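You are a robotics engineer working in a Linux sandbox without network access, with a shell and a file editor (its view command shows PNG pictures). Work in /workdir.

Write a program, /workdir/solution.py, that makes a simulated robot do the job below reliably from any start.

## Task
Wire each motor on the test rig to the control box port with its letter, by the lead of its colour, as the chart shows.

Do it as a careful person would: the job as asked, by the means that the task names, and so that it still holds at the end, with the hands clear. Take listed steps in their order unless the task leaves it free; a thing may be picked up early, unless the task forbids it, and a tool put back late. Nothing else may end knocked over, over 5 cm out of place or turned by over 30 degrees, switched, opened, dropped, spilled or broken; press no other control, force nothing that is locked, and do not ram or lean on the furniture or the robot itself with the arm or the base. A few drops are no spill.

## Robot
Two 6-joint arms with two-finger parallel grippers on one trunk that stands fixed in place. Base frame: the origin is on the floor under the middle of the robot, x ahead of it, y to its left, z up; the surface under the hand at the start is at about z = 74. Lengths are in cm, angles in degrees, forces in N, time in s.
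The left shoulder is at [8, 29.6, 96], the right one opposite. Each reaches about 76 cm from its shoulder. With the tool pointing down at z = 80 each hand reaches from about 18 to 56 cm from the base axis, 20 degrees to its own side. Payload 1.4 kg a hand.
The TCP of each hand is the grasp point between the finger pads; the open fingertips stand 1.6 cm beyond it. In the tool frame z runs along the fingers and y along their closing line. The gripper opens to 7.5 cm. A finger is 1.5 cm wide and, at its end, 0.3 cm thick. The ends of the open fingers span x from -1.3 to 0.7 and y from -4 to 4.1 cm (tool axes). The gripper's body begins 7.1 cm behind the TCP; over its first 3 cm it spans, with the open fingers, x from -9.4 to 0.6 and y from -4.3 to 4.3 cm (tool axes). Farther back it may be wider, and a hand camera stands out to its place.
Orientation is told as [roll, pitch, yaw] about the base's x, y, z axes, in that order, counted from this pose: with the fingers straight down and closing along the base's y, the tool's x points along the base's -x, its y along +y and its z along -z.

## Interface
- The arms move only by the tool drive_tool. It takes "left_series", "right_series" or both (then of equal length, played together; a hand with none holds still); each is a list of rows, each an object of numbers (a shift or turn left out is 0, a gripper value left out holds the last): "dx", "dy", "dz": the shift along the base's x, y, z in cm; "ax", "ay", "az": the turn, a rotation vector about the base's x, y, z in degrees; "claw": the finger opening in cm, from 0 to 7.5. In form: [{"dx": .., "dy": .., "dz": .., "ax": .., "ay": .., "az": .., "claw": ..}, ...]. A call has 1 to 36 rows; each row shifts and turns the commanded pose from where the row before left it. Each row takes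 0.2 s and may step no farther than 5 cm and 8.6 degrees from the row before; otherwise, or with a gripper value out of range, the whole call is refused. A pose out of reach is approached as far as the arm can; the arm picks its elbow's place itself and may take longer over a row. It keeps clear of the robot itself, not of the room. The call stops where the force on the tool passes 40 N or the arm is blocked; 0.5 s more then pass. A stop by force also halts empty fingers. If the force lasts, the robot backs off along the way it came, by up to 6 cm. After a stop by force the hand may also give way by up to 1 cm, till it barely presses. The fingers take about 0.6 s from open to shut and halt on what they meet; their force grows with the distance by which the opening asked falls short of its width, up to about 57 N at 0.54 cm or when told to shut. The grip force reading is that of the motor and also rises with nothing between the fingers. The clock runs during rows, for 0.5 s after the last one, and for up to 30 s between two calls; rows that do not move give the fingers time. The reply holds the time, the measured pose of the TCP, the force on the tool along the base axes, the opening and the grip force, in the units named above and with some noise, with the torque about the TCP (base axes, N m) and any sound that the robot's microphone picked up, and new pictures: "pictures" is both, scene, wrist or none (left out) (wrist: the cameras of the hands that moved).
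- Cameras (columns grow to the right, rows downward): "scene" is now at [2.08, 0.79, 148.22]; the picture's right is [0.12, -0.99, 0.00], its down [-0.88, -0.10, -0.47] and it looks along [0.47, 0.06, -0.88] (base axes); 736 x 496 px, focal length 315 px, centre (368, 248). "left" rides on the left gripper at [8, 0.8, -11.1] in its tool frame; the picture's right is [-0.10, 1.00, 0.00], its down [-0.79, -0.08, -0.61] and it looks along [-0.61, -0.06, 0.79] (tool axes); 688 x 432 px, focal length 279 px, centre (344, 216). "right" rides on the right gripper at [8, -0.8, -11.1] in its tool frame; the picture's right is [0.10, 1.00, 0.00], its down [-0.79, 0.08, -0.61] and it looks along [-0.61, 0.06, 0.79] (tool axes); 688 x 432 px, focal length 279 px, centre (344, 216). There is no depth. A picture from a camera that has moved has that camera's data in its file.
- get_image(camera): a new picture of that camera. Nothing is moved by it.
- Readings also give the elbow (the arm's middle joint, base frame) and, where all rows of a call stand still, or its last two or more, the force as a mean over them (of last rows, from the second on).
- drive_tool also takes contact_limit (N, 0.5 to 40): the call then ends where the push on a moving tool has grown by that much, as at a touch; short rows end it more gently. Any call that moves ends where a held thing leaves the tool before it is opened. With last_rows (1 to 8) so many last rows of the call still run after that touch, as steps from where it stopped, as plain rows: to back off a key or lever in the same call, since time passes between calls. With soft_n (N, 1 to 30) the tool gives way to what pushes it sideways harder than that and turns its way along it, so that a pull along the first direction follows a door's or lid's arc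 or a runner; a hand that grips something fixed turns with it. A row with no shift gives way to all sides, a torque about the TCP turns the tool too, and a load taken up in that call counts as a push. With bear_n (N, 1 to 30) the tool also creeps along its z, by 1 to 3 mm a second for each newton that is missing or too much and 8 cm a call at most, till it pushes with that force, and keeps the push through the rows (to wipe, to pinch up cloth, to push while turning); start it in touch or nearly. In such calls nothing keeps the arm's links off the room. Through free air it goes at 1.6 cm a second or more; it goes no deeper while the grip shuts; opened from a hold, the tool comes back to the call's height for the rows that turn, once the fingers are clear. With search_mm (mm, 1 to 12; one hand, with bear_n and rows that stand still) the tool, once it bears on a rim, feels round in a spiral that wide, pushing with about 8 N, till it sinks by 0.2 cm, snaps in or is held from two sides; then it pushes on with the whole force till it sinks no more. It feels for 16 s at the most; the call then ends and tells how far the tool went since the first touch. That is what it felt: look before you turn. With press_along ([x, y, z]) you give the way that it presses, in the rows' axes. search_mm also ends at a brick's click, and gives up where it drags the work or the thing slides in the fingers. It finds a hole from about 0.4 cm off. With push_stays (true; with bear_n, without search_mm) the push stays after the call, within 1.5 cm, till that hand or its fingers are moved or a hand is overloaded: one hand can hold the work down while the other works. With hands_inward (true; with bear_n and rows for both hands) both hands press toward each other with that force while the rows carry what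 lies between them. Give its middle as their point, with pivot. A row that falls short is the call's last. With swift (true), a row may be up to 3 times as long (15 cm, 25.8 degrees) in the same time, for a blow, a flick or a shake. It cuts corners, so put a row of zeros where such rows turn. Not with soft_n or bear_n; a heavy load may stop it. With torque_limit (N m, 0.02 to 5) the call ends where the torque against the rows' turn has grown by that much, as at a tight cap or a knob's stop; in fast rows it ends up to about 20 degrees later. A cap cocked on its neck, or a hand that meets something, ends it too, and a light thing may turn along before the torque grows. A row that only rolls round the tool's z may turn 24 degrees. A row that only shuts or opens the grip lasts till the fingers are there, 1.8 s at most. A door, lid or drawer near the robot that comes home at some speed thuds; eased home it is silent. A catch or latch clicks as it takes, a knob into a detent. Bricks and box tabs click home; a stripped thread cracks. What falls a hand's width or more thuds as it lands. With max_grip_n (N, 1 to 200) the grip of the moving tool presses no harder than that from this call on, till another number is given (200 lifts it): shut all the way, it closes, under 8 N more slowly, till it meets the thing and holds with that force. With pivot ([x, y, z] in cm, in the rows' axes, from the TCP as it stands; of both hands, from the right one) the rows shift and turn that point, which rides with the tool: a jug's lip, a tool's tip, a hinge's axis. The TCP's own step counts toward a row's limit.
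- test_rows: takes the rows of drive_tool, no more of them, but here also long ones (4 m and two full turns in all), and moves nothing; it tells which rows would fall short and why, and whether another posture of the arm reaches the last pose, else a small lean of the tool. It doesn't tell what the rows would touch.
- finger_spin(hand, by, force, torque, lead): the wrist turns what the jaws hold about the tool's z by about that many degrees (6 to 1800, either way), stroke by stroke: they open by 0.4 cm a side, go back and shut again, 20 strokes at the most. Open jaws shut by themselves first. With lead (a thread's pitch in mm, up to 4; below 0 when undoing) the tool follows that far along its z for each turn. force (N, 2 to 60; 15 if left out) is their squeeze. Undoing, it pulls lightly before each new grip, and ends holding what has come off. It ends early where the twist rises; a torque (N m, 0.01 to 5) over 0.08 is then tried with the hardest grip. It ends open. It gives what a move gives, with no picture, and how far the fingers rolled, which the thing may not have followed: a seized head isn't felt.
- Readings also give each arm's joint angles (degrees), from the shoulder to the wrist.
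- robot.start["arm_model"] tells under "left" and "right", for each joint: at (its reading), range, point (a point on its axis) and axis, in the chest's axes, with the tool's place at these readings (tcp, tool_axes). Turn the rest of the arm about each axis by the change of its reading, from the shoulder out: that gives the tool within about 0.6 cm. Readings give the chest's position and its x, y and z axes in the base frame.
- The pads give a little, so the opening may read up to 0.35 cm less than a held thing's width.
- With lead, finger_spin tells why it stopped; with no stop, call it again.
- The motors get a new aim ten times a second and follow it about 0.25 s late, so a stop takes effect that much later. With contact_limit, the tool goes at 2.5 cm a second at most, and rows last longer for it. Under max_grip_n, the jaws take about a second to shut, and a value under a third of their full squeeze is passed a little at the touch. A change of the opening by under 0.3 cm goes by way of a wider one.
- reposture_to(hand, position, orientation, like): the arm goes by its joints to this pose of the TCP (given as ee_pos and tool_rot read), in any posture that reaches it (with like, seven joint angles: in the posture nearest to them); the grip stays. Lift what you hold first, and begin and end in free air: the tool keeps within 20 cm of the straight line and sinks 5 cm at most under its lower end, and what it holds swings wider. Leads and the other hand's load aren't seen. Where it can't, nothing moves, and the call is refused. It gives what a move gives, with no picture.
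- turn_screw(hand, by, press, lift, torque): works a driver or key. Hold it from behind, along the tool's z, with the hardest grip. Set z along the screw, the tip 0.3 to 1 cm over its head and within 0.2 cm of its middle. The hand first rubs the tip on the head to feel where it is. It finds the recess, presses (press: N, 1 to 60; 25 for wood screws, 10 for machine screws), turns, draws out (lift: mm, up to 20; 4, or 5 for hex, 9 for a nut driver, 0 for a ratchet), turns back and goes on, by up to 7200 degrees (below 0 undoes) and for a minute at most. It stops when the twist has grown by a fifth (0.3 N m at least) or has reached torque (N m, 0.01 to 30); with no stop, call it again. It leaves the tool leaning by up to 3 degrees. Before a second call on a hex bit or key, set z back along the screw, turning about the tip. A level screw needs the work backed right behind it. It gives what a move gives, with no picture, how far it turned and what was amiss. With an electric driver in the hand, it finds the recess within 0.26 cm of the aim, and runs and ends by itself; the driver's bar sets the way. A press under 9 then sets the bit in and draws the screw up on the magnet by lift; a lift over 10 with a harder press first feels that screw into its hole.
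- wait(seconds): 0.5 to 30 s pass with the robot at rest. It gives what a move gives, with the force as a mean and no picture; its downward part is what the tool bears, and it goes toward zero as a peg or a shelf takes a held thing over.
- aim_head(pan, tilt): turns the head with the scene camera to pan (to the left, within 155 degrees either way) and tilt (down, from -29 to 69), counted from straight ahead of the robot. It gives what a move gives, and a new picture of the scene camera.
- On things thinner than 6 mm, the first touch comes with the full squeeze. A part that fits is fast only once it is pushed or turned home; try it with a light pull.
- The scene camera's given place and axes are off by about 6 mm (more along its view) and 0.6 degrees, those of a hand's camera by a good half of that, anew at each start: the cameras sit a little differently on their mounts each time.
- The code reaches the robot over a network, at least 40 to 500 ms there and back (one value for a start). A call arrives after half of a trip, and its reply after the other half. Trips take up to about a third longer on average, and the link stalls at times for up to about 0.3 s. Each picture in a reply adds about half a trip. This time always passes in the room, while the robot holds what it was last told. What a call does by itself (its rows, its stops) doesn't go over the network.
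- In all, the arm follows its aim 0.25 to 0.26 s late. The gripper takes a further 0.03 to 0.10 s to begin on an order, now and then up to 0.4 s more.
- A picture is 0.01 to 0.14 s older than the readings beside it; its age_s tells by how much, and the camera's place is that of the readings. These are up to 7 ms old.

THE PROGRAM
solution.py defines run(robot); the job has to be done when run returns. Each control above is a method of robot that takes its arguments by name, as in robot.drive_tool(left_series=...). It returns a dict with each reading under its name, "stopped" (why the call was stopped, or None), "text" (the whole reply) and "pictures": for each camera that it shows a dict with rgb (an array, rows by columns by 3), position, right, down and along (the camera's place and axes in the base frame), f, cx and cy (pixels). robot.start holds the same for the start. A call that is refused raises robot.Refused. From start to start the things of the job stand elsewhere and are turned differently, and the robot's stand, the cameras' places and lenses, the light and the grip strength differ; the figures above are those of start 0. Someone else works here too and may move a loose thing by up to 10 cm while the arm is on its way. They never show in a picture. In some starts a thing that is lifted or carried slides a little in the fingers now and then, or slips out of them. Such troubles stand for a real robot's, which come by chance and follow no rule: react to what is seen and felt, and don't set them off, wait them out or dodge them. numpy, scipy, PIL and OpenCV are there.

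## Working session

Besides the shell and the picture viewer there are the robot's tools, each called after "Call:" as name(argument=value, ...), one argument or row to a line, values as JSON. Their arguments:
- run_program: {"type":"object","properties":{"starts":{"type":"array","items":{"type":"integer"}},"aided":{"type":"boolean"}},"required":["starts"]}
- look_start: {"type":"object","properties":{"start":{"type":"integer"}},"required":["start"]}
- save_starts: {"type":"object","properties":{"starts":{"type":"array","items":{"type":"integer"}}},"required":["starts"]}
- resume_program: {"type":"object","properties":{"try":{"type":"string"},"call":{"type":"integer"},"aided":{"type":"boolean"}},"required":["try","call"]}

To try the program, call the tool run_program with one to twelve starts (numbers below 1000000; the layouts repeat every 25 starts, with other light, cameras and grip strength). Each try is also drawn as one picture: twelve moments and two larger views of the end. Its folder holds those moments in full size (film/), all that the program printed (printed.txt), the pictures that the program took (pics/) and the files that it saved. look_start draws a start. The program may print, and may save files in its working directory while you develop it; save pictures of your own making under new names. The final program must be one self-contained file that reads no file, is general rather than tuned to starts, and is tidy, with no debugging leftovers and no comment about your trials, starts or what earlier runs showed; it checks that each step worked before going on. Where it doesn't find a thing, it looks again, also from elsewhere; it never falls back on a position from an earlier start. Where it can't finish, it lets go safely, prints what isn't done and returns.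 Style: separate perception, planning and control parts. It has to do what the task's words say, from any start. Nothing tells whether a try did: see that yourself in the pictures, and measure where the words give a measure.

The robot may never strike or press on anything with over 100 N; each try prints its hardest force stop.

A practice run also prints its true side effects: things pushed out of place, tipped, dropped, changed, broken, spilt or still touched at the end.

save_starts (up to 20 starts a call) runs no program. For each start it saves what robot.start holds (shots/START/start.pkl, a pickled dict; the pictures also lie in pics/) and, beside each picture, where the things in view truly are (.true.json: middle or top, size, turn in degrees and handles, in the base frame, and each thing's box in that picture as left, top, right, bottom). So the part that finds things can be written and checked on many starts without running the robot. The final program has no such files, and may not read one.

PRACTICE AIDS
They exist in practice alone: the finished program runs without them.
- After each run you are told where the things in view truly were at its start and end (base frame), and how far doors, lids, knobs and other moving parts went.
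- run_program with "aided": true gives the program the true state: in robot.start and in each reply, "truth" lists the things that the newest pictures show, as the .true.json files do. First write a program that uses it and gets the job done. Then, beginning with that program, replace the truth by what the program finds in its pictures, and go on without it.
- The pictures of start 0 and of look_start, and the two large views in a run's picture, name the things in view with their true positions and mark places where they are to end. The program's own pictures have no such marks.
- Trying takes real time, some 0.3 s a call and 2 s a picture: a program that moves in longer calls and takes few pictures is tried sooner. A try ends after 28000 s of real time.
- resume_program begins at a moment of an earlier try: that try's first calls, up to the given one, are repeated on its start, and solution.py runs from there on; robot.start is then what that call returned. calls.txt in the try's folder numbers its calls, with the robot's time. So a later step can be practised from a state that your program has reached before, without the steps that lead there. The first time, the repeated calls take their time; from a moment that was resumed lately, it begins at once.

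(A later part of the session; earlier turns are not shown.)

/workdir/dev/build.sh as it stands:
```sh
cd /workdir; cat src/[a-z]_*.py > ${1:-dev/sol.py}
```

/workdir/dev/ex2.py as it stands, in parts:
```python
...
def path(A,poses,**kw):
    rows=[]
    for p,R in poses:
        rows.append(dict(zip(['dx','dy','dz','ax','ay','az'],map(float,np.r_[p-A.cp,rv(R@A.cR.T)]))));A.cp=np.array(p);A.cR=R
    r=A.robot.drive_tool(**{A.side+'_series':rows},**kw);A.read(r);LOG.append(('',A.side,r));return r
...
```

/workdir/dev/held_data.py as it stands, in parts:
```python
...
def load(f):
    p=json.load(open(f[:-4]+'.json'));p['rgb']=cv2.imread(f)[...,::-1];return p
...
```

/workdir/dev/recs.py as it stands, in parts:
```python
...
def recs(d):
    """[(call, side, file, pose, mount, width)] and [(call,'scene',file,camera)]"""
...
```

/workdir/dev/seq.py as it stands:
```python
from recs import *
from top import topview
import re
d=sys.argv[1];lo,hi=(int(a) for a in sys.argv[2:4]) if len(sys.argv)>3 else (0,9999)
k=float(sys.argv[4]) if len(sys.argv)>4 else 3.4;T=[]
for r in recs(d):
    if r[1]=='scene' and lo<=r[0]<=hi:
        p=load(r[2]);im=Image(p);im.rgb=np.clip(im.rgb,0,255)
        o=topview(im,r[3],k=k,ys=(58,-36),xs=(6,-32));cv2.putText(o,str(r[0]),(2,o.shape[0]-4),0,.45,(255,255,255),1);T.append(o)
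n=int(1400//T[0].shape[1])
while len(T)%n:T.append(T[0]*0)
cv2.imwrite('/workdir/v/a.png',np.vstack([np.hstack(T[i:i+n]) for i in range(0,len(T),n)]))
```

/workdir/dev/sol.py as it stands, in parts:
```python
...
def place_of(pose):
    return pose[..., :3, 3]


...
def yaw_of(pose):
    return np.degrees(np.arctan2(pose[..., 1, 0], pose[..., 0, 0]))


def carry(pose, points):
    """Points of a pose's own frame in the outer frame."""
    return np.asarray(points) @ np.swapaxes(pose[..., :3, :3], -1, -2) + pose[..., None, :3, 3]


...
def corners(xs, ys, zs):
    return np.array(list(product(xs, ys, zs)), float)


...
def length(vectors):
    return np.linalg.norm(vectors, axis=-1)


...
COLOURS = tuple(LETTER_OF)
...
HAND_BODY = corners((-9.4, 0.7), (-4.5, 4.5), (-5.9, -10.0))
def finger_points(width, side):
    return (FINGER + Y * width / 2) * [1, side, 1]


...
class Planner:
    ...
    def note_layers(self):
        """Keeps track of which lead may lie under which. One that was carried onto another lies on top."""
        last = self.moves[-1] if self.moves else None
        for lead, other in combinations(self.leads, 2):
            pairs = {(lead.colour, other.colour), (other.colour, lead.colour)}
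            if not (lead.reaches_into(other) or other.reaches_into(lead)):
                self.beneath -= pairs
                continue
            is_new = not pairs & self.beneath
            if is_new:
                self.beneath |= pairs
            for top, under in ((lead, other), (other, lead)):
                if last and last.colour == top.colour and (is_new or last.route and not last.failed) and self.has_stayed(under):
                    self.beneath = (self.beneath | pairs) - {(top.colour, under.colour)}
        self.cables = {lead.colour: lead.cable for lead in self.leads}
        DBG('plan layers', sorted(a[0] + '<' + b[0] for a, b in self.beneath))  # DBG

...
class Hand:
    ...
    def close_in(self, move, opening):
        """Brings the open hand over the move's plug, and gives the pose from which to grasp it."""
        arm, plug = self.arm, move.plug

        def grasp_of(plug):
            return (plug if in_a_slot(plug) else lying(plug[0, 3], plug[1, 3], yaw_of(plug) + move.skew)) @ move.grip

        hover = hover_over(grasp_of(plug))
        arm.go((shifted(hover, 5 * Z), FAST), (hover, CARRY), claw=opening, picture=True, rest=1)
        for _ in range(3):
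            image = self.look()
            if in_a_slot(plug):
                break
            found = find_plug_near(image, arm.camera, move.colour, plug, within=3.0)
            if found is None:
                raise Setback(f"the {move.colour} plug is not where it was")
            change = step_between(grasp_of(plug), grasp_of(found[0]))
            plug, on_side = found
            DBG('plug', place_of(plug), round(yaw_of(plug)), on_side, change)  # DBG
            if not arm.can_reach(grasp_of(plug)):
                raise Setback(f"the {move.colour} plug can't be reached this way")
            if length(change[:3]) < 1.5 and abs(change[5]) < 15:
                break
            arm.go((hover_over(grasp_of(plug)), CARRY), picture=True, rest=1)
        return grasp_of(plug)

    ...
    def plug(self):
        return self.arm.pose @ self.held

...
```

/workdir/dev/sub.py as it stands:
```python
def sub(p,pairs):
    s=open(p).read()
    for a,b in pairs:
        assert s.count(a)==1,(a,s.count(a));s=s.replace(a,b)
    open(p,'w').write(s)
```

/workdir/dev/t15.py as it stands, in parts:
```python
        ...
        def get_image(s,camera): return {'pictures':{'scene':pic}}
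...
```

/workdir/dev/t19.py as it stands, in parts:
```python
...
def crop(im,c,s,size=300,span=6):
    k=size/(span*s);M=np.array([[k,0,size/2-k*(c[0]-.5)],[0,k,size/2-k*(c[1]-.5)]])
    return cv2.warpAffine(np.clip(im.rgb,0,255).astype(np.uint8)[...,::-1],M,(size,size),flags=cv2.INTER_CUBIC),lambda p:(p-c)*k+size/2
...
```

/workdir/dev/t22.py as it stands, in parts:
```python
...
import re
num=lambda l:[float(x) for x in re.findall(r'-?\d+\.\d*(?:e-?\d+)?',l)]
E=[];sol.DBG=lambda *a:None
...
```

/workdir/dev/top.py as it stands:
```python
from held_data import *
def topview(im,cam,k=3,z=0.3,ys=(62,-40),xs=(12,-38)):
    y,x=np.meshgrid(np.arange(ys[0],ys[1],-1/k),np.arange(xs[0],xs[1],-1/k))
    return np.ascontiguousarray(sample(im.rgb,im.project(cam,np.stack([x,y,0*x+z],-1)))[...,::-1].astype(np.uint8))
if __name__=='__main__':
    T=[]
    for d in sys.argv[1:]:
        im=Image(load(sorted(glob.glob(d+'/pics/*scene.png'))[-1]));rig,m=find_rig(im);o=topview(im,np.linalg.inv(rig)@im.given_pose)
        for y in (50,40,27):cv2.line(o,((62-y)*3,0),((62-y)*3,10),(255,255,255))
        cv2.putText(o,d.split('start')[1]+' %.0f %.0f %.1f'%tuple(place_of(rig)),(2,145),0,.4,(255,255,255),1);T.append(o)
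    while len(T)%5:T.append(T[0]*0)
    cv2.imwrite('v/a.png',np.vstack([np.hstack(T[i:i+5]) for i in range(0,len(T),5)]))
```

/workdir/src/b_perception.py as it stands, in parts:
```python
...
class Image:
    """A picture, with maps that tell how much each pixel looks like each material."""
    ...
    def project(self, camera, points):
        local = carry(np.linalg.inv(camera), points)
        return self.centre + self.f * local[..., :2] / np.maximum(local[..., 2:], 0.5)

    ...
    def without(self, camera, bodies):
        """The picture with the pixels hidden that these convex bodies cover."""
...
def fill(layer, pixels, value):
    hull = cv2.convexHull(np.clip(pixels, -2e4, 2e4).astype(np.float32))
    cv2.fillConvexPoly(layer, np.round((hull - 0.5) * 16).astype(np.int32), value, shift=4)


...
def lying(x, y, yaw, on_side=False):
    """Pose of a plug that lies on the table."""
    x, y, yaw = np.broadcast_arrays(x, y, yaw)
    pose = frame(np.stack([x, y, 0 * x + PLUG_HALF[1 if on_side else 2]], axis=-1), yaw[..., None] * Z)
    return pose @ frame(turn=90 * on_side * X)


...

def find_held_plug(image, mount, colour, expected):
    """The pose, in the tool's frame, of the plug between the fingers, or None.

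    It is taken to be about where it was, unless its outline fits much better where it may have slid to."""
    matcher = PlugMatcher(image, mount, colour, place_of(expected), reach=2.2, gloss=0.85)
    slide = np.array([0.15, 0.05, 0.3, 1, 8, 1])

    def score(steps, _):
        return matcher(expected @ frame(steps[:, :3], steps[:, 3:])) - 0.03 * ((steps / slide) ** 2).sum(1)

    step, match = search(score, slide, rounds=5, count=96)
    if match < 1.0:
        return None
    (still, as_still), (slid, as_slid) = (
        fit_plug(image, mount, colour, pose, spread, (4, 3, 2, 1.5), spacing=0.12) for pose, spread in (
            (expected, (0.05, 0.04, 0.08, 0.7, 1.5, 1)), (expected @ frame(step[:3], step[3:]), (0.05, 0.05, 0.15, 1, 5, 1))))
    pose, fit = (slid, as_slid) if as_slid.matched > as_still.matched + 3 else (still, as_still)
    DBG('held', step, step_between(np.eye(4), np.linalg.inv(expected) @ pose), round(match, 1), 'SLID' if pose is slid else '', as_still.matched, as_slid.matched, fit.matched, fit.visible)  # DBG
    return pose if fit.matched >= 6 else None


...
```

```bash
cd /workdir && python dev/lg.py runs/020_start115 | sed 's/|.*//; s/ lag.*//' | grep "^#" | cut -c1-48 | tr '\n' ' ' | cut -c1-1500; cd dev; python seq.py ../runs/020_start115 120 275 3.6
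```

```text
#8 bL (-9,23,9)>(-7,40,0) #15 bL (-6,17,-25)>(-13,34,0) #22 yL (-11,14,-54)>(-7,30,0) #29 yL (-15,11,-58)>(-13,24,0) #36 gL (-13,-7,8)>LIFT(5) #46 gL (-7,5,8)>slot1  #59 gL (-14,15,50)>slot0  #76 rL (-15,-15,-30)>(-13,-2,0) #83 rL (-18,-20,-39)>(-7,-8,0) #90 rL (-12,-1,13)>slot0  #103 rL (-8,-7,-49)>slot1  #115 yL (-12,23,1)>(-7,12,0) #122 yL (-7,30,7)>(-13,26,0) #129 yL (-10,14,-21)>(-13,3,-25) down [-0.09 0.0 #138 yL (-12,26,7)>(-7,10,0) #145 yR (-14,3,-34)>(-7,-12,0) #152 yL (-3,9,-1)>slot0  #165 yR (-8,-10,-22)>slot1  #181 bR (-20,17,81)>LIFT(-7) #192 bR (-10,-3,27)>LIFT(-19) #202 bR (-6,-25,-37)>slot1  #215 bL (-8,-14,-7)>slot0 SETBACK the blue plug  #219 bR (-8,-14,-8)>slot0 SETBACK the blue plug  #223 bL (-8,-14,-7) sk-12>slot0 HEARD pop call 2 #236 bR (-1,-24,0)>LIFT(-25) HEARD pop call 240 #250 yL (-1,-7,0)>LIFT(9) HEARD pop call 256 HEA #260 bR (-7,-25,-1)>slot1  #275 bL (-11,-8,35)>slot0 SETBACK the blue plug  #279 bR (-11,-8,35)>slot0 SETBACK the blue plug  #283 bL (-11,-8,35) sk-12>slot0 SETBACK the blue #287 bR (-11,-8,35) sk-12>slot0 SETBACK the blue #291 bR (-1,-24,0)>LIFT(-25) HEARD pop call 295 #302 bR (-7,-25,10) sk-12>slot1  #314 bL (-12,-15,-10)>slot0 onside width 1.13 #323 yR (-4,-12,4)>LIFT(3) #334 yL (-8,-16,-40)>LIFT(13) #345 yL (-7,13,19)>(-10,-2,0) #352 yL (-14,21,44)>(-13,3,-25) down [-0.02 -0.1 #361 yR (-11,-1,-6)>slot1  #384 yL (-12,3,54)>slot0  #396 bR (-21,-13,57)>slot0 SETBACK the blue plug #401 bL (-21,-13,54) sk-12>slot0 SETBACK the blu #406
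```

View /workdir/v/a.png

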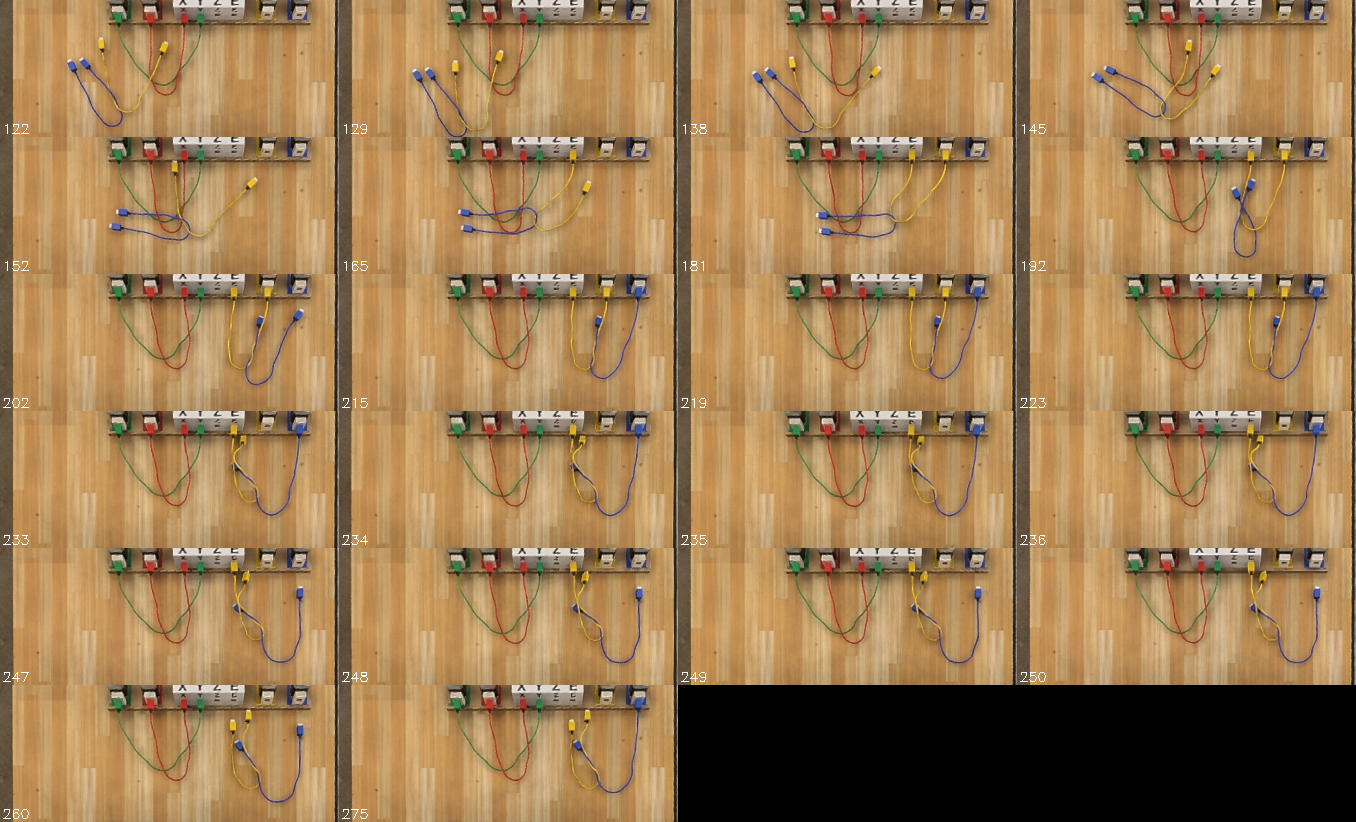

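```bash
cd /workdir && grep -E "^(survey|plan layers)" runs/020_start115/log.txt | sed 's/.*call/#/; s/plan layers//' | tr -d '\n' | cut -c1-700; cd dev; python seq.py ../runs/020_start115 0 46 4.6; cp ../v/a.png ../v/b.png; python seq.py ../runs/020_start117 190 330 3.6
```

```text
# 8 ['g<r', 'r<g']# 15 ['g<r', 'r<g', 'y<b']# 22 ['g<r', 'r<g']# 29 ['b<y', 'g<r', 'r<g']# 36 ['b<y', 'g<r', 'r<g']# 46 ['b<y']# 59 ['b<y']# 76 ['b<y']# 83 ['b<y']# 90 ['b<y']# 103 ['b<y', 'g<r']# 115 ['b<y', 'g<r']# 122 ['g<r', 'g<y', 'r<y']# 129 ['g<r', 'g<y', 'r<y']# 138 ['g<r', 'g<y', 'r<y']# 145 ['b<y', 'g<r', 'g<y', 'r<y']# 152 ['b<g', 'b<r', 'b<y', 'g<b', 'g<r', 'g<y', 'r<b', 'r<y']# 165 ['b<g', 'b<r', 'g<b', 'g<r', 'r<b']# 181 ['b<g', 'b<r', 'g<b', 'g<r', 'r<b']# 192 ['g<r', 'y<b']# 202 ['g<r', 'y<b']# 215 ['g<r', 'y<b']# 219 ['g<r', 'y<b']# 223 ['g<r', 'y<b']# 236 ['g<r', 'y<b']# 250 ['g<r', 'y<b']# 260 ['g<r', 'y<b']# 275 ['g<r', 'y<b']# 279 ['g<r', 'y<b']# 283 ['g<r', 'y<b']# 287 
```

View /workdir/v/b.png

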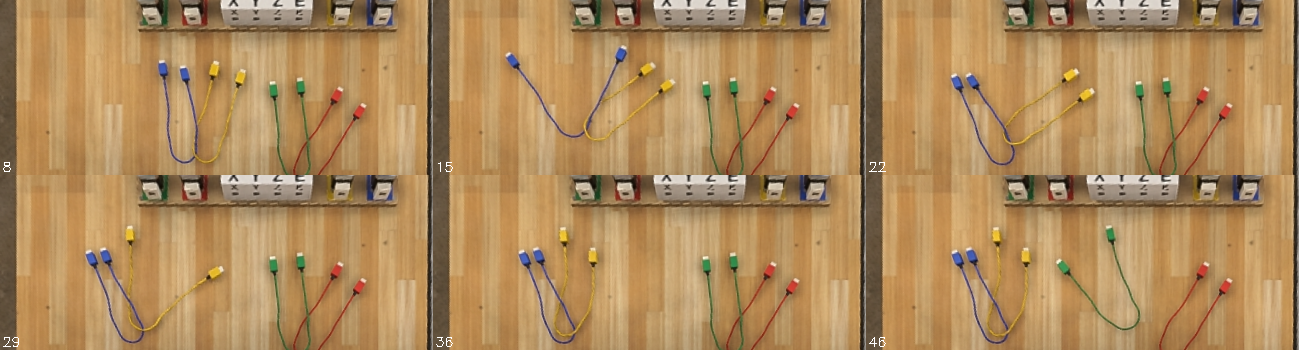

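View /workdir/v/a.png

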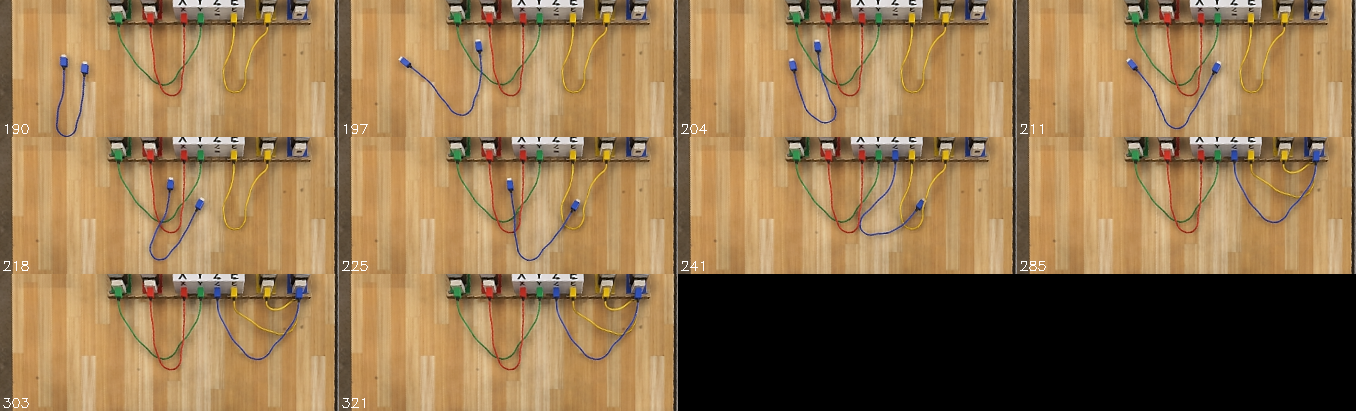

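```bash
cd /workdir && sed -n '133,138p;357,360p' runs/020_start115/calls.txt | cut -c1-300; ls runs/020_start115 runs/020_start115/film | tr '\n' ' '; grep -n -B3 -A2 "^stopped" runs/020_start115/log.txt | head -8 | cut -c1-150; grep "^stopped" -B3 runs/014_start1/log.txt | cut -c1-170| head; cd dev;  python seq.py ../runs/020_start124 185 310 3.6
```

```text
133 324.8 s drive_tool
134 325.9 s drive_tool
135 329.9 s drive_tool
136 330.9 s drive_tool
137 335.2 s drive_tool
138 335.4 s get_image
357 878.1 s drive_tool
358 882.6 s drive_tool
359 883.5 s drive_tool
360 887.8 s drive_tool
runs/020_start115: calls.txt film film.png log.txt pics printed.txt rec.pkl solution.py  runs/020_start115/film: 00_0s.png 01_82s.png 02_169s.png 03_335s.png 04_459s.png 05_571s.png 06_611s.png 07_708s.png 08_787s.png 09_888s.png 10_967s.png 11_1033s.png 147-plug [-9.65 13.34  0.61] -17 False [ 0.31 -0.27  0.   -0.   -0.    3.86]
148-down [-0.09  0.01 -0.32]
149-width 1.5
150:stopped stopped in row 1 (left hand): the force on the tool passed i [-0.2, 0.8, 0.5] [-14.39   2.76   1.97] call 136
151-survey r11 g11 b00(-16,36,34)(-15,32,46) y00(-12,26,7)(-14,3,-42) call 138
152-plan layers ['g<r', 'g<y', 'r<y']
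--
284-HEARD pop call 256
push 7 [ 0.37 -0.1   0.15] None [3.1, -4.1, 1.4]
push 15 [ 0.56 -0.03  0.11] None [-1.4, -0.5, 1.6]
push 21 [ 0.52 -0.08  0.12] None [-2.2, 0.4, 0.3]
stopped stopped in row 23 (left hand): the force on the tool passed its limit at 40 N (the readings are from call 125
--
push 7 [ 0.31 -0.03  0.1 ] None [-0.3, 0.0, 3.3]
push 15 [0.52 0.05 0.13] None [2.5, -3.2, 3.1]
push 21 [0.49 0.04 0.11] None [-1.3, 0.4, 3.1]
stopped stopped in row 22 (left hand): the force on the tool passed its limit at 40 N (the readings are from call 143
--
```

View /workdir/v/a.png

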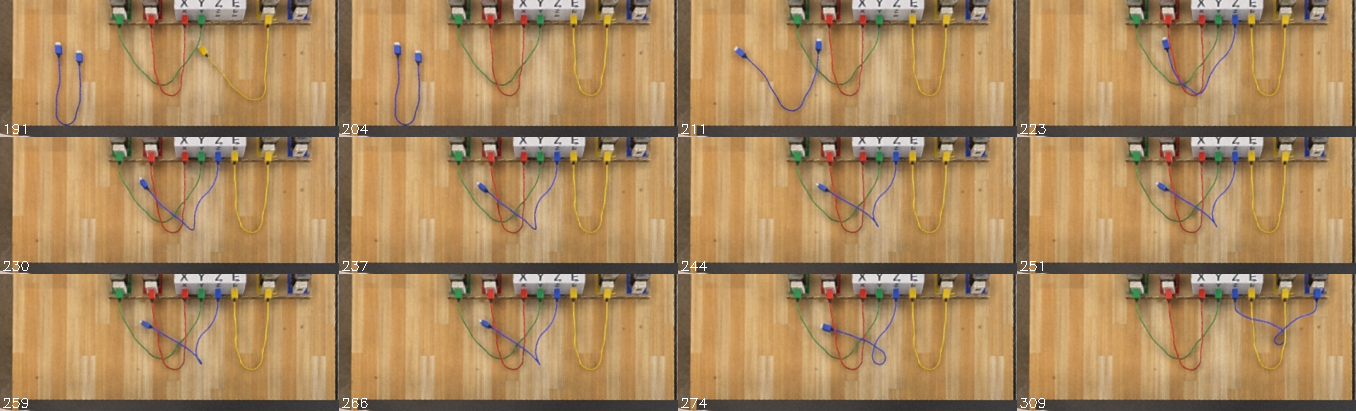

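```bash
cd /workdir && cp solution.py dev/sol_020.py && cat > solution.py <<'E'
def run(robot):
    s = robot.start
    print({k: s[k] for k in ('left_ee_pos', 'left_tool_rot', 'left_force', 'left_moment', 'left_joint angles', 'left_gripper_width')})
    print(robot.wait(seconds=0.5)['text'][:700])
    robot.get_image(camera='left'); robot.get_image(camera='scene')
    r = robot.drive_tool(left_series=[{'claw': 4.2}], pictures='both')
    print(r['text'][:1100])
E
```

```text
(no output)
```

Call:
resume_program(
  try="020_start115",
  call=135,
)

```text
start 115: the program ran to its end; ended at 333 s after 4 calls; force stops 0; side effects: none; picture: runs/021_start115/film.png
truly, at the start (base frame, cm): blue motor lead middle [31.6, 21.7, 74.3]; blue plug middle [43.3, 25.5, 74.6], turned -83.0 degrees; blue plug middle [42.2, 20.8, 74.6], turned -77.0 degrees; yellow motor lead middle [31.4, 14.9, 74.4]; yellow plug middle [43.1, 14.5, 74.6], turned -104.0 degrees; yellow plug middle [41.4, 8.8, 74.6], turned -109.0 degrees; green motor lead middle [27.9, -2.7, 74.5]; green plug middle [38.8, 1.6, 74.6], turned -82.0 degrees; green plug middle [39.5, -4.3, 74.6], turned -83.0 degrees; red motor lead middle [26.4, -8.4, 74.3]; red plug middle [37.6, -11.9, 74.6], turned -120.0 degrees; red plug middle [34.2, -16.8, 74.6], turned -123.0 degrees
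truly, at the end (base frame, cm): blue motor lead middle [28.9, 29.7, 74.4]; yellow motor lead middle [30.0, 19.6, 74.4]; yellow plug middle [40.7, 29.1, 74.6], turned -80.0 degrees; yellow plug middle [38.7, 6.4, 74.6], turned -132.0 degrees; green motor lead middle [41.3, 16.2, 75.7]; green plug middle [51.2, 5.2, 77.4], turned -91.0 degrees; red motor lead middle [40.2, 14.2, 75.6]; red plug middle [51.2, 18.5, 77.4], turned -90.0 degrees; red plug middle [51.2, 9.6, 77.4], turned -90.0 degrees; wiring chart middle [74.3, -0.8, 83.8], turned -103.0 degrees
{'left_ee_pos': [38.79, 6.54, 75.6], 'left_tool_rot': [0.2, -27.4, -21.6], 'left_force': [-3.1, 2.3, 8.1], 'left_moment': [-0.03, 0.06, 0.0], 'left_joint angles': [37.1, 33.9, 0.0, 118.4, 1.2, 97.2, 13.8], 'left_gripper_width': 1.47}
t: 331.0
left_ee_pos: [38.88, 6.47, 75.59]
left_tool_rot: [0.1, -27.6, -21.6]
left_force: [-2.4, 1.7, 8.2]
left_mean force: [-2.73, 2.24, 7.71]
left_moment: [-0.03, 0.05, 0.0]
left_gripper_width: 1.47
left_finger_force: 58.0
left_joint angles: [37.1, 33.9, 0.0, 118.4, 1.0, 97.2, 13.8]
left_elbow: [19.41, 19.9, 117.88]
right_ee_pos: [23.95, -46.67, 99.85]
right_tool_rot: [-0.1, -20.3, -0.3]
right_force: [-1.0, 0.9, 0.1]
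right_mean force: [0.19, 0.27, 0.02]
right_moment: [0.01, 0.0, -0.02]
right_gripper_width: 7.5
right_finger_force: 0.1
right_joint angles: [-45.6, -12.5, 0.0, 111.0, 66.8, 75.8, -43.4]
right_elbow: [3.39, -27.29, 121.81]
chest position: [-0.01, -0.0, 95.99]
chest axes: [[1.0, 
t: 332.8
left_ee_pos: [38.74, 6.13, 75.31]
left_tool_rot: [-0.6, -27.4, -21.6]
left_force: [-2.1, 0.3, 5.7]
left_mean force: [-2.66, 1.16, 6.16]
left_moment: [0.13, 0.02, 0.01]
left_gripper_width: 4.16
left_finger_force: 0.1
left_joint angles: [37.3, 34.5, 0.0, 118.3, 0.5, 96.6, 13.9]
left_elbow: [19.51, 19.7, 117.81]
right_ee_pos: [23.95, -46.67, 99.85]
right_tool_rot: [-0.1, -20.3, -0.3]
right_force: [0.1, -0.6, -0.3]
right_mean force: [0.0, 0.14, 0.02]
right_moment: [0.01, -0.02, 0.01]
right_gripper_width: 7.5
right_finger_force: 0.0
right_joint angles: [-45.6, -12.5, 0.0, 111.0, 66.8, 75.8, -43.4]
right_elbow: [3.39, -27.29, 121.81]
left joints allow a turn about the tool's z of: [130.0, -100.0]
chest position: [-0.01, -0.0, 95.99]
chest axes: [[1.0, 0.0, 0.0001], [0.0, 1.0, 0.0], [-0.0001, 0.0, 1.0]]
head pan, tilt: [8.0, 58.1]
```

```bash
cd /workdir && awk '/^survey.*call 236$/,/^survey.*call 260$/' runs/020_start115/log.txt | sed 's/  */ /g' | cut -c1-150; sed -n '237,247p' runs/020_start115/calls.txt | cut -d' ' -f1,2 | tr '\n' ';'; cd dev; python seq.py ../runs/020_start112 0 50 4.6
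```

```text
survey r11 g11 b01 y10(-2,-9,-95) call 236
plan layers ['g<r', 'y<b']
plan cheapest 1.52
MOVE blue right usual [ -1.2 -24. ] 0 0 -> [ -7. -25.] 0 slot lift
look right [ -3.08 -23.96 7.97] [-0.05 -0.12 0.04 0.03 -0.32 -0.05] 133 180 call 237
down [-0.03 -0.13 0.04]
width 1.52
HEARD pop call 240
rig [53.27 2.47 74.06] 0.7413611
rig [53.55 2.58 73.92] 0.749957
rig [53.3 2.29 73.83] 0.7516841
rig [53.19 2.41 73.94] 0.7366422
survey r11 g11 b00(-7,-25,1) y10(-2,-10,-99) call 250
plan layers ['g<r', 'y<b']
plan yellow None inf
plan cheapest 0.85
MOVE yellow left usual [-1.2 -6.6] 0 0 -> [-7. 9.] 0 slot lift
look left [-3.31 -6.6 8.01] [-0. 0.19 0.03 0.14 0.21 0.24] 222 276 call 251
down [ 0.02 0. -0.01]
width 1.5
lag [-2.61 0.2 0.24 2.32 4.29 -1.58] [] call 254
lag [-1.27 -0.01 0.18 1.24 2.07 -0.98] [] call 255
HEARD pop call 256
lag [ 3.77 -0.23 -0.01 -4.19 -5.99 2.77] [] call 256
HEARD thud call 257
stopped stopped in row 11 (left hand): the held thing left the tool; [0.2, -0.7, 1.6] [-13.71 -9.04 20.69] call 257
lag [ -0.91 -0.17 23.24 0.44 -28.33 -0.21] [] call 257
SETBACK the left arm fell short call 257
rig [53.43 2.46 73.92] 0.7667389
survey r11 g11 b00(-11,-8,37)(-7,-25,-1) y00(-6,-7,4)(-3,-11,-2) call 260
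237 580.3;238 582.4;239 583.5;240 585.4;241 591.1;242 594.0;243 598.4;244 601.1;245 602.3;246 605.9;247 607.1;
```

View /workdir/v/a.png

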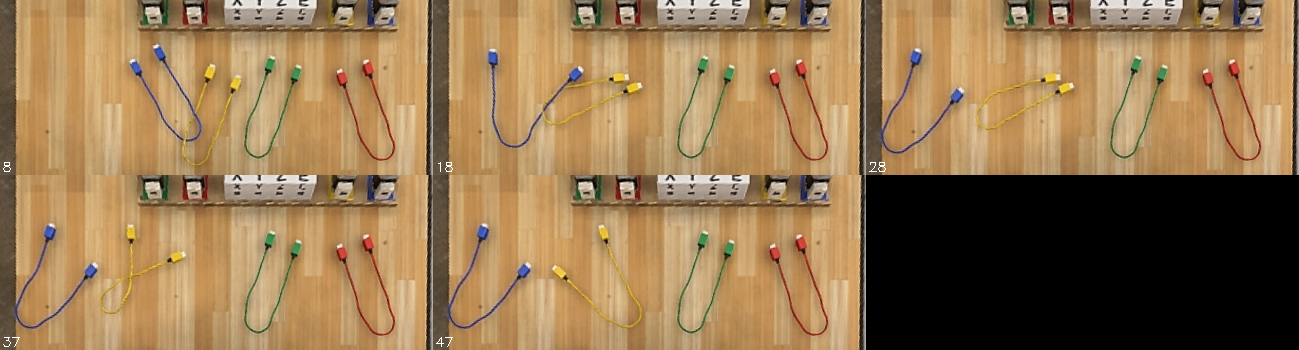

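```bash
cd /workdir && python - <<'E'
import sys;sys.path.insert(0,'dev')
from sub import sub
sub('src/b_perception.py',[('''def find_held_plug(''','''def cover_on(image, camera, colour, plug):
    """How many square cm of other leads a hand's picture shows on a plug and close beside it."""
    zone = np.zeros_like(image.hidden)
    fill(zone, image.project(camera, carry(lying(plug[0, 3], plug[1, 3], yaw_of(plug)), corners((-2.4, 1.4), (-1, 1), (-0.2, 0.6)))), 1)
    foreign = np.max([image.like[other] for other in COLOURS if other != colour], axis=0) > 0.7
    return (zone * foreign * (1 - image.hidden)).sum() * (length(place_of(plug) - place_of(camera)) / image.f) ** 2


def find_held_plug(''')])
E
sh dev/build.sh && cd dev && cat > t23.py <<'E'
from t19 import *
import re
num=lambda l:[float(x) for x in re.findall(r'-?\d+\.\d*(?:e-?\d+)?',l)]
E=[];sol.DBG=lambda *a:None
for d in sys.argv[1:]:
    R={r[0]:r for r in recs(d) if r[1]!='scene'}
    for l in open(d+'/log.txt'):
        k=l.split()[0]
        if k=='MOVE': col=l.split()[1];exp=lying(*num(l)[:2],float(l.split(']')[1].split()[0]))
        if k=='look': call=int(l.split()[-1])
        if k=='plug' or 'not where' in l:
            r=R[call];im=Image(load(r[2])).without(r[4],[finger_points(r[5]+.12,s) for s in(1,-1)]+[HAND_BODY]);cam=r[3]@r[4]
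            if k=='plug': exp=lying(*num(l)[:2],float(l.split(']')[1].split()[0]))
            a=cover_on(im,cam,col,exp)
            o,m=crop(im,im.project(cam,[place_of(exp)])[0],im.f/length(place_of(cam)-place_of(exp)),138,7)
            o=np.ascontiguousarray(o[::-1,::-1]);cv2.putText(o,f"{d[-3:]} {call}{col[0]} {a:.2f}",(2,12),0,.42,(255,255,255),1);E.append((a,o))
E.sort(key=lambda e:-e[0]);print(len(E),np.round([e[0] for e in E[:50]],2))
T=[e[1] for e in E[:40]]
cv2.imwrite('../v/a.png',np.vstack([np.hstack(T[i:i+10]) for i in range(0,len(T),10)]))
E
python t23.py ../runs/017* ../runs/019* ../runs/020*
```

```text
672 [1.58 1.33 1.29 1.28 1.22 1.15 1.13 1.09 0.97 0.76 0.63 0.49 0.44 0.41 0.41 0.33 0.31 0.31 0.3  0.3  0.29 0.24 0.11 0.1  0.09 0.08 0.08 0.08 0.07 0.05 0.05 0.05 0.05 0.05 0.04 0.04 0.04 0.04 0.04
 0.04 0.03 0.03 0.03 0.03 0.03 0.03 0.03 0.03 0.03 0.03]
```

View /workdir/v/a.png

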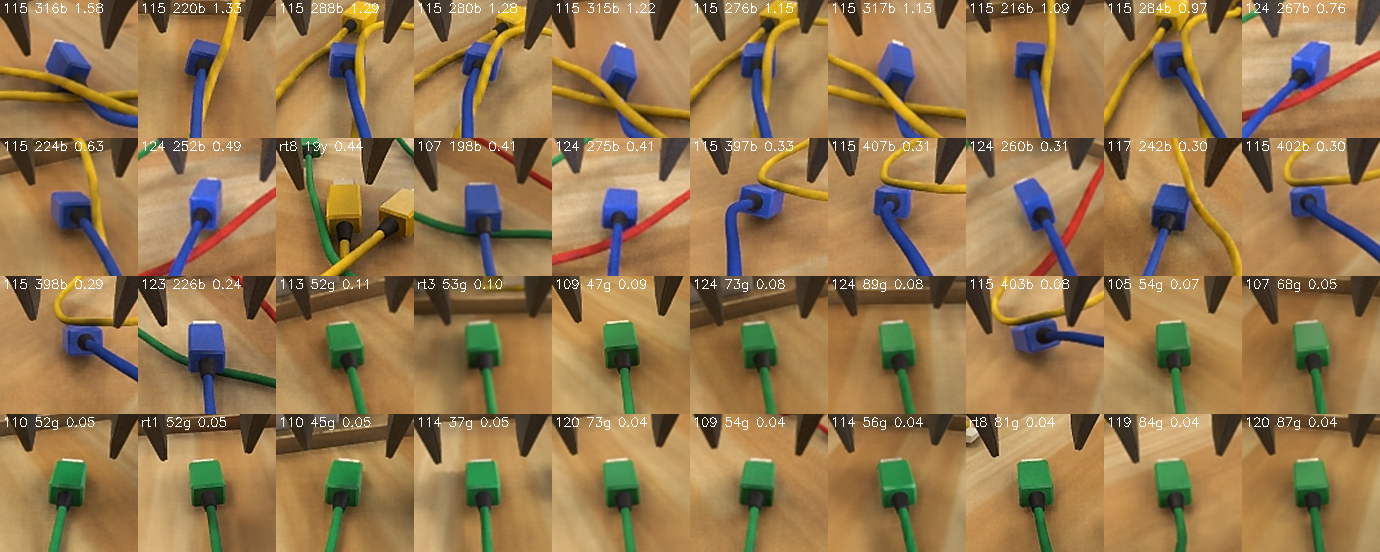

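```bash
cd /workdir && wc -l src/*.py && cat src/a_model.py && cat dev/build.sh dev/sub.py
```

```text
  127 src/a_model.py
  507 src/b_perception.py
  425 src/c_planning.py
  589 src/d_control.py
   21 src/e_debug.py
 1669 total
"""Wires each motor of the test rig to its control box port with the lead of its colour.

The program looks at the table, chooses one move of one plug, makes it and looks again.
A lead that lies far from its sockets is walked there, one end at a time.

Lengths are in cm, angles in degrees. Unless told otherwise, places are in the rig's frame:
origin on the table under the middle of the box's face, x into the rig, y to the left, z up.
A plug's frame has its origin in the middle of the body, x along the tongue and z up.
"""
from contextlib import suppress
from copy import copy
from dataclasses import dataclass
from itertools import combinations, product

import cv2
import numpy as np
from scipy.sparse.csgraph import connected_components
from scipy.spatial import KDTree
from scipy.spatial.transform import Rotation

# ======================================================================================
# Geometry
# ======================================================================================

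X, Y, Z = np.eye(3)
FINGERS_DOWN = np.diag([-1.0, 1.0, -1.0])


def frame(position=(0, 0, 0), turn=(0, 0, 0)):
    """Pose matrix (or a stack of them) from a position and a rotation vector."""
    position, turn = np.broadcast_arrays(np.asarray(position, float), np.asarray(turn, float))
    pose = np.zeros(position.shape[:-1] + (4, 4))
    rotation = Rotation.from_rotvec(np.radians(turn).reshape(-1, 3)).as_matrix()
    pose[..., :3, :3] = rotation.reshape(position.shape + (3,))
    pose[..., :3, 3] = position
    pose[..., 3, 3] = 1
    return pose


def place_of(pose):
    return pose[..., :3, 3]


def turn_of(pose):
    return Rotation.from_matrix(pose[..., :3, :3]).as_rotvec(degrees=True)


def yaw_of(pose):
    return np.degrees(np.arctan2(pose[..., 1, 0], pose[..., 0, 0]))


def carry(pose, points):
    """Points of a pose's own frame in the outer frame."""
    return np.asarray(points) @ np.swapaxes(pose[..., :3, :3], -1, -2) + pose[..., None, :3, 3]


def nudged(pose, step):
    """The pose shifted by step[:3] and turned about its origin by step[3:], in outer axes."""
    step = np.asarray(step, float)
    moved = frame(turn=step[..., 3:]) @ pose
    moved[..., :3, 3] = place_of(pose) + step[..., :3]
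    return moved


def shifted(pose, shift):
    return frame(shift) @ pose


def step_between(start, goal):
    """The step for which nudged(start, step) is the goal."""
    turn = turn_of(goal[..., :3, :3] @ np.swapaxes(start[..., :3, :3], -1, -2))
    return np.concatenate([place_of(goal) - place_of(start), turn], axis=-1)


def corners(xs, ys, zs):
    return np.array(list(product(xs, ys, zs)), float)


def ramp(value, zero, one):
    return np.clip((value - zero) / (one - zero), 0, 1)


def length(vectors):
    return np.linalg.norm(vectors, axis=-1)


# ======================================================================================
# What the things are like
# ======================================================================================

LETTER_OF = {"red": "X", "green": "Y", "blue": "Z", "yellow": "E"}      # the wiring chart
COLOURS = tuple(LETTER_OF)
PORT_Y = {"X": 6.6, "Y": 2.2, "Z": -2.2, "E": -6.6}
MOTOR_Y = (24.0, 15.5, -15.5, -24.0)
SLOT_Z, SLOT_HALF = 3.39, (0.625, 0.313)
BOX_HALF, BOX_BOTTOM, BOX_TOP = 9.04, 1.45, 6.0
BOARD_FRONT, BOARD_HALF, BOARD_TOP = -0.51, 27.95, 1.04
BLOCK_HALF, BLOCK_BOTTOM, BLOCK_TOP, BLOCK_DEPTH = 1.33, 1.685, 4.5, 1.66
MOTOR_FRONT, MOTOR_BAND_TOP = 1.44, 5.46
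PLATE_FRONT, PLATE_HALF, PLATE_Z = 0.35, 2.77, 1.29
DISC_X, DISC_TOP, DISC_RADIUS, DISC_THICK = 3.55, 8.67, 1.546, 0.476
TABLE_HEIGHT, WOOD = 74.0, (190, 148, 95)

PLUG_HALF, PLUG_CHAMFER = np.array([1.2, 0.8, 0.6]), 0.144
TONGUE_TIP = 2.01
PLUG_PARTS = (("body", -PLUG_HALF + 0.03, PLUG_HALF - 0.03),
              ("tongue", (1.2, -0.55, -0.2), (TONGUE_TIP, 0.55, 0.2)),
              ("boot", (-2.2, -0.28, -0.28), (-1.2, 0.28, 0.28)),
              ("cable", (-3.4, -0.2, -0.25), (-2.2, 0.2, 0.15)))

# One finger in the tool's frame, y counted from its pad: tip (inner, outer), knee,
# shoulder, far corner of the tip, far edge, and the corners of its root.
FINGER = np.array([[0.483, 0, 1.6], [0.575, 0.253, 1.65], [0.595, 0.736, -1.133],
                   [0.679, 2.366, -5.249], [-0.759, 0, 1.509], [-4.026, 0.129, -2.441],
                   [-4.1, 0, -6.6], [0.7, 0, -6.6], [0.7, 2.4, -6.6]])
HAND_BODY = corners((-9.4, 0.7), (-4.5, 4.5), (-5.9, -10.0))


def finger_points(width, side):
    return (FINGER + Y * width / 2) * [1, side, 1]


def seat_pose(y):
    """Pose of a plug that is home in the slot at y."""
    return frame((-PLUG_HALF[0], y, SLOT_Z))


cd /workdir; cat src/[a-z]_*.py > ${1:-dev/sol.py}
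def sub(p,pairs):
    s=open(p).read()
    for a,b in pairs:
        assert s.count(a)==1,(a,s.count(a));s=s.replace(a,b)
    open(p,'w').write(s)
```

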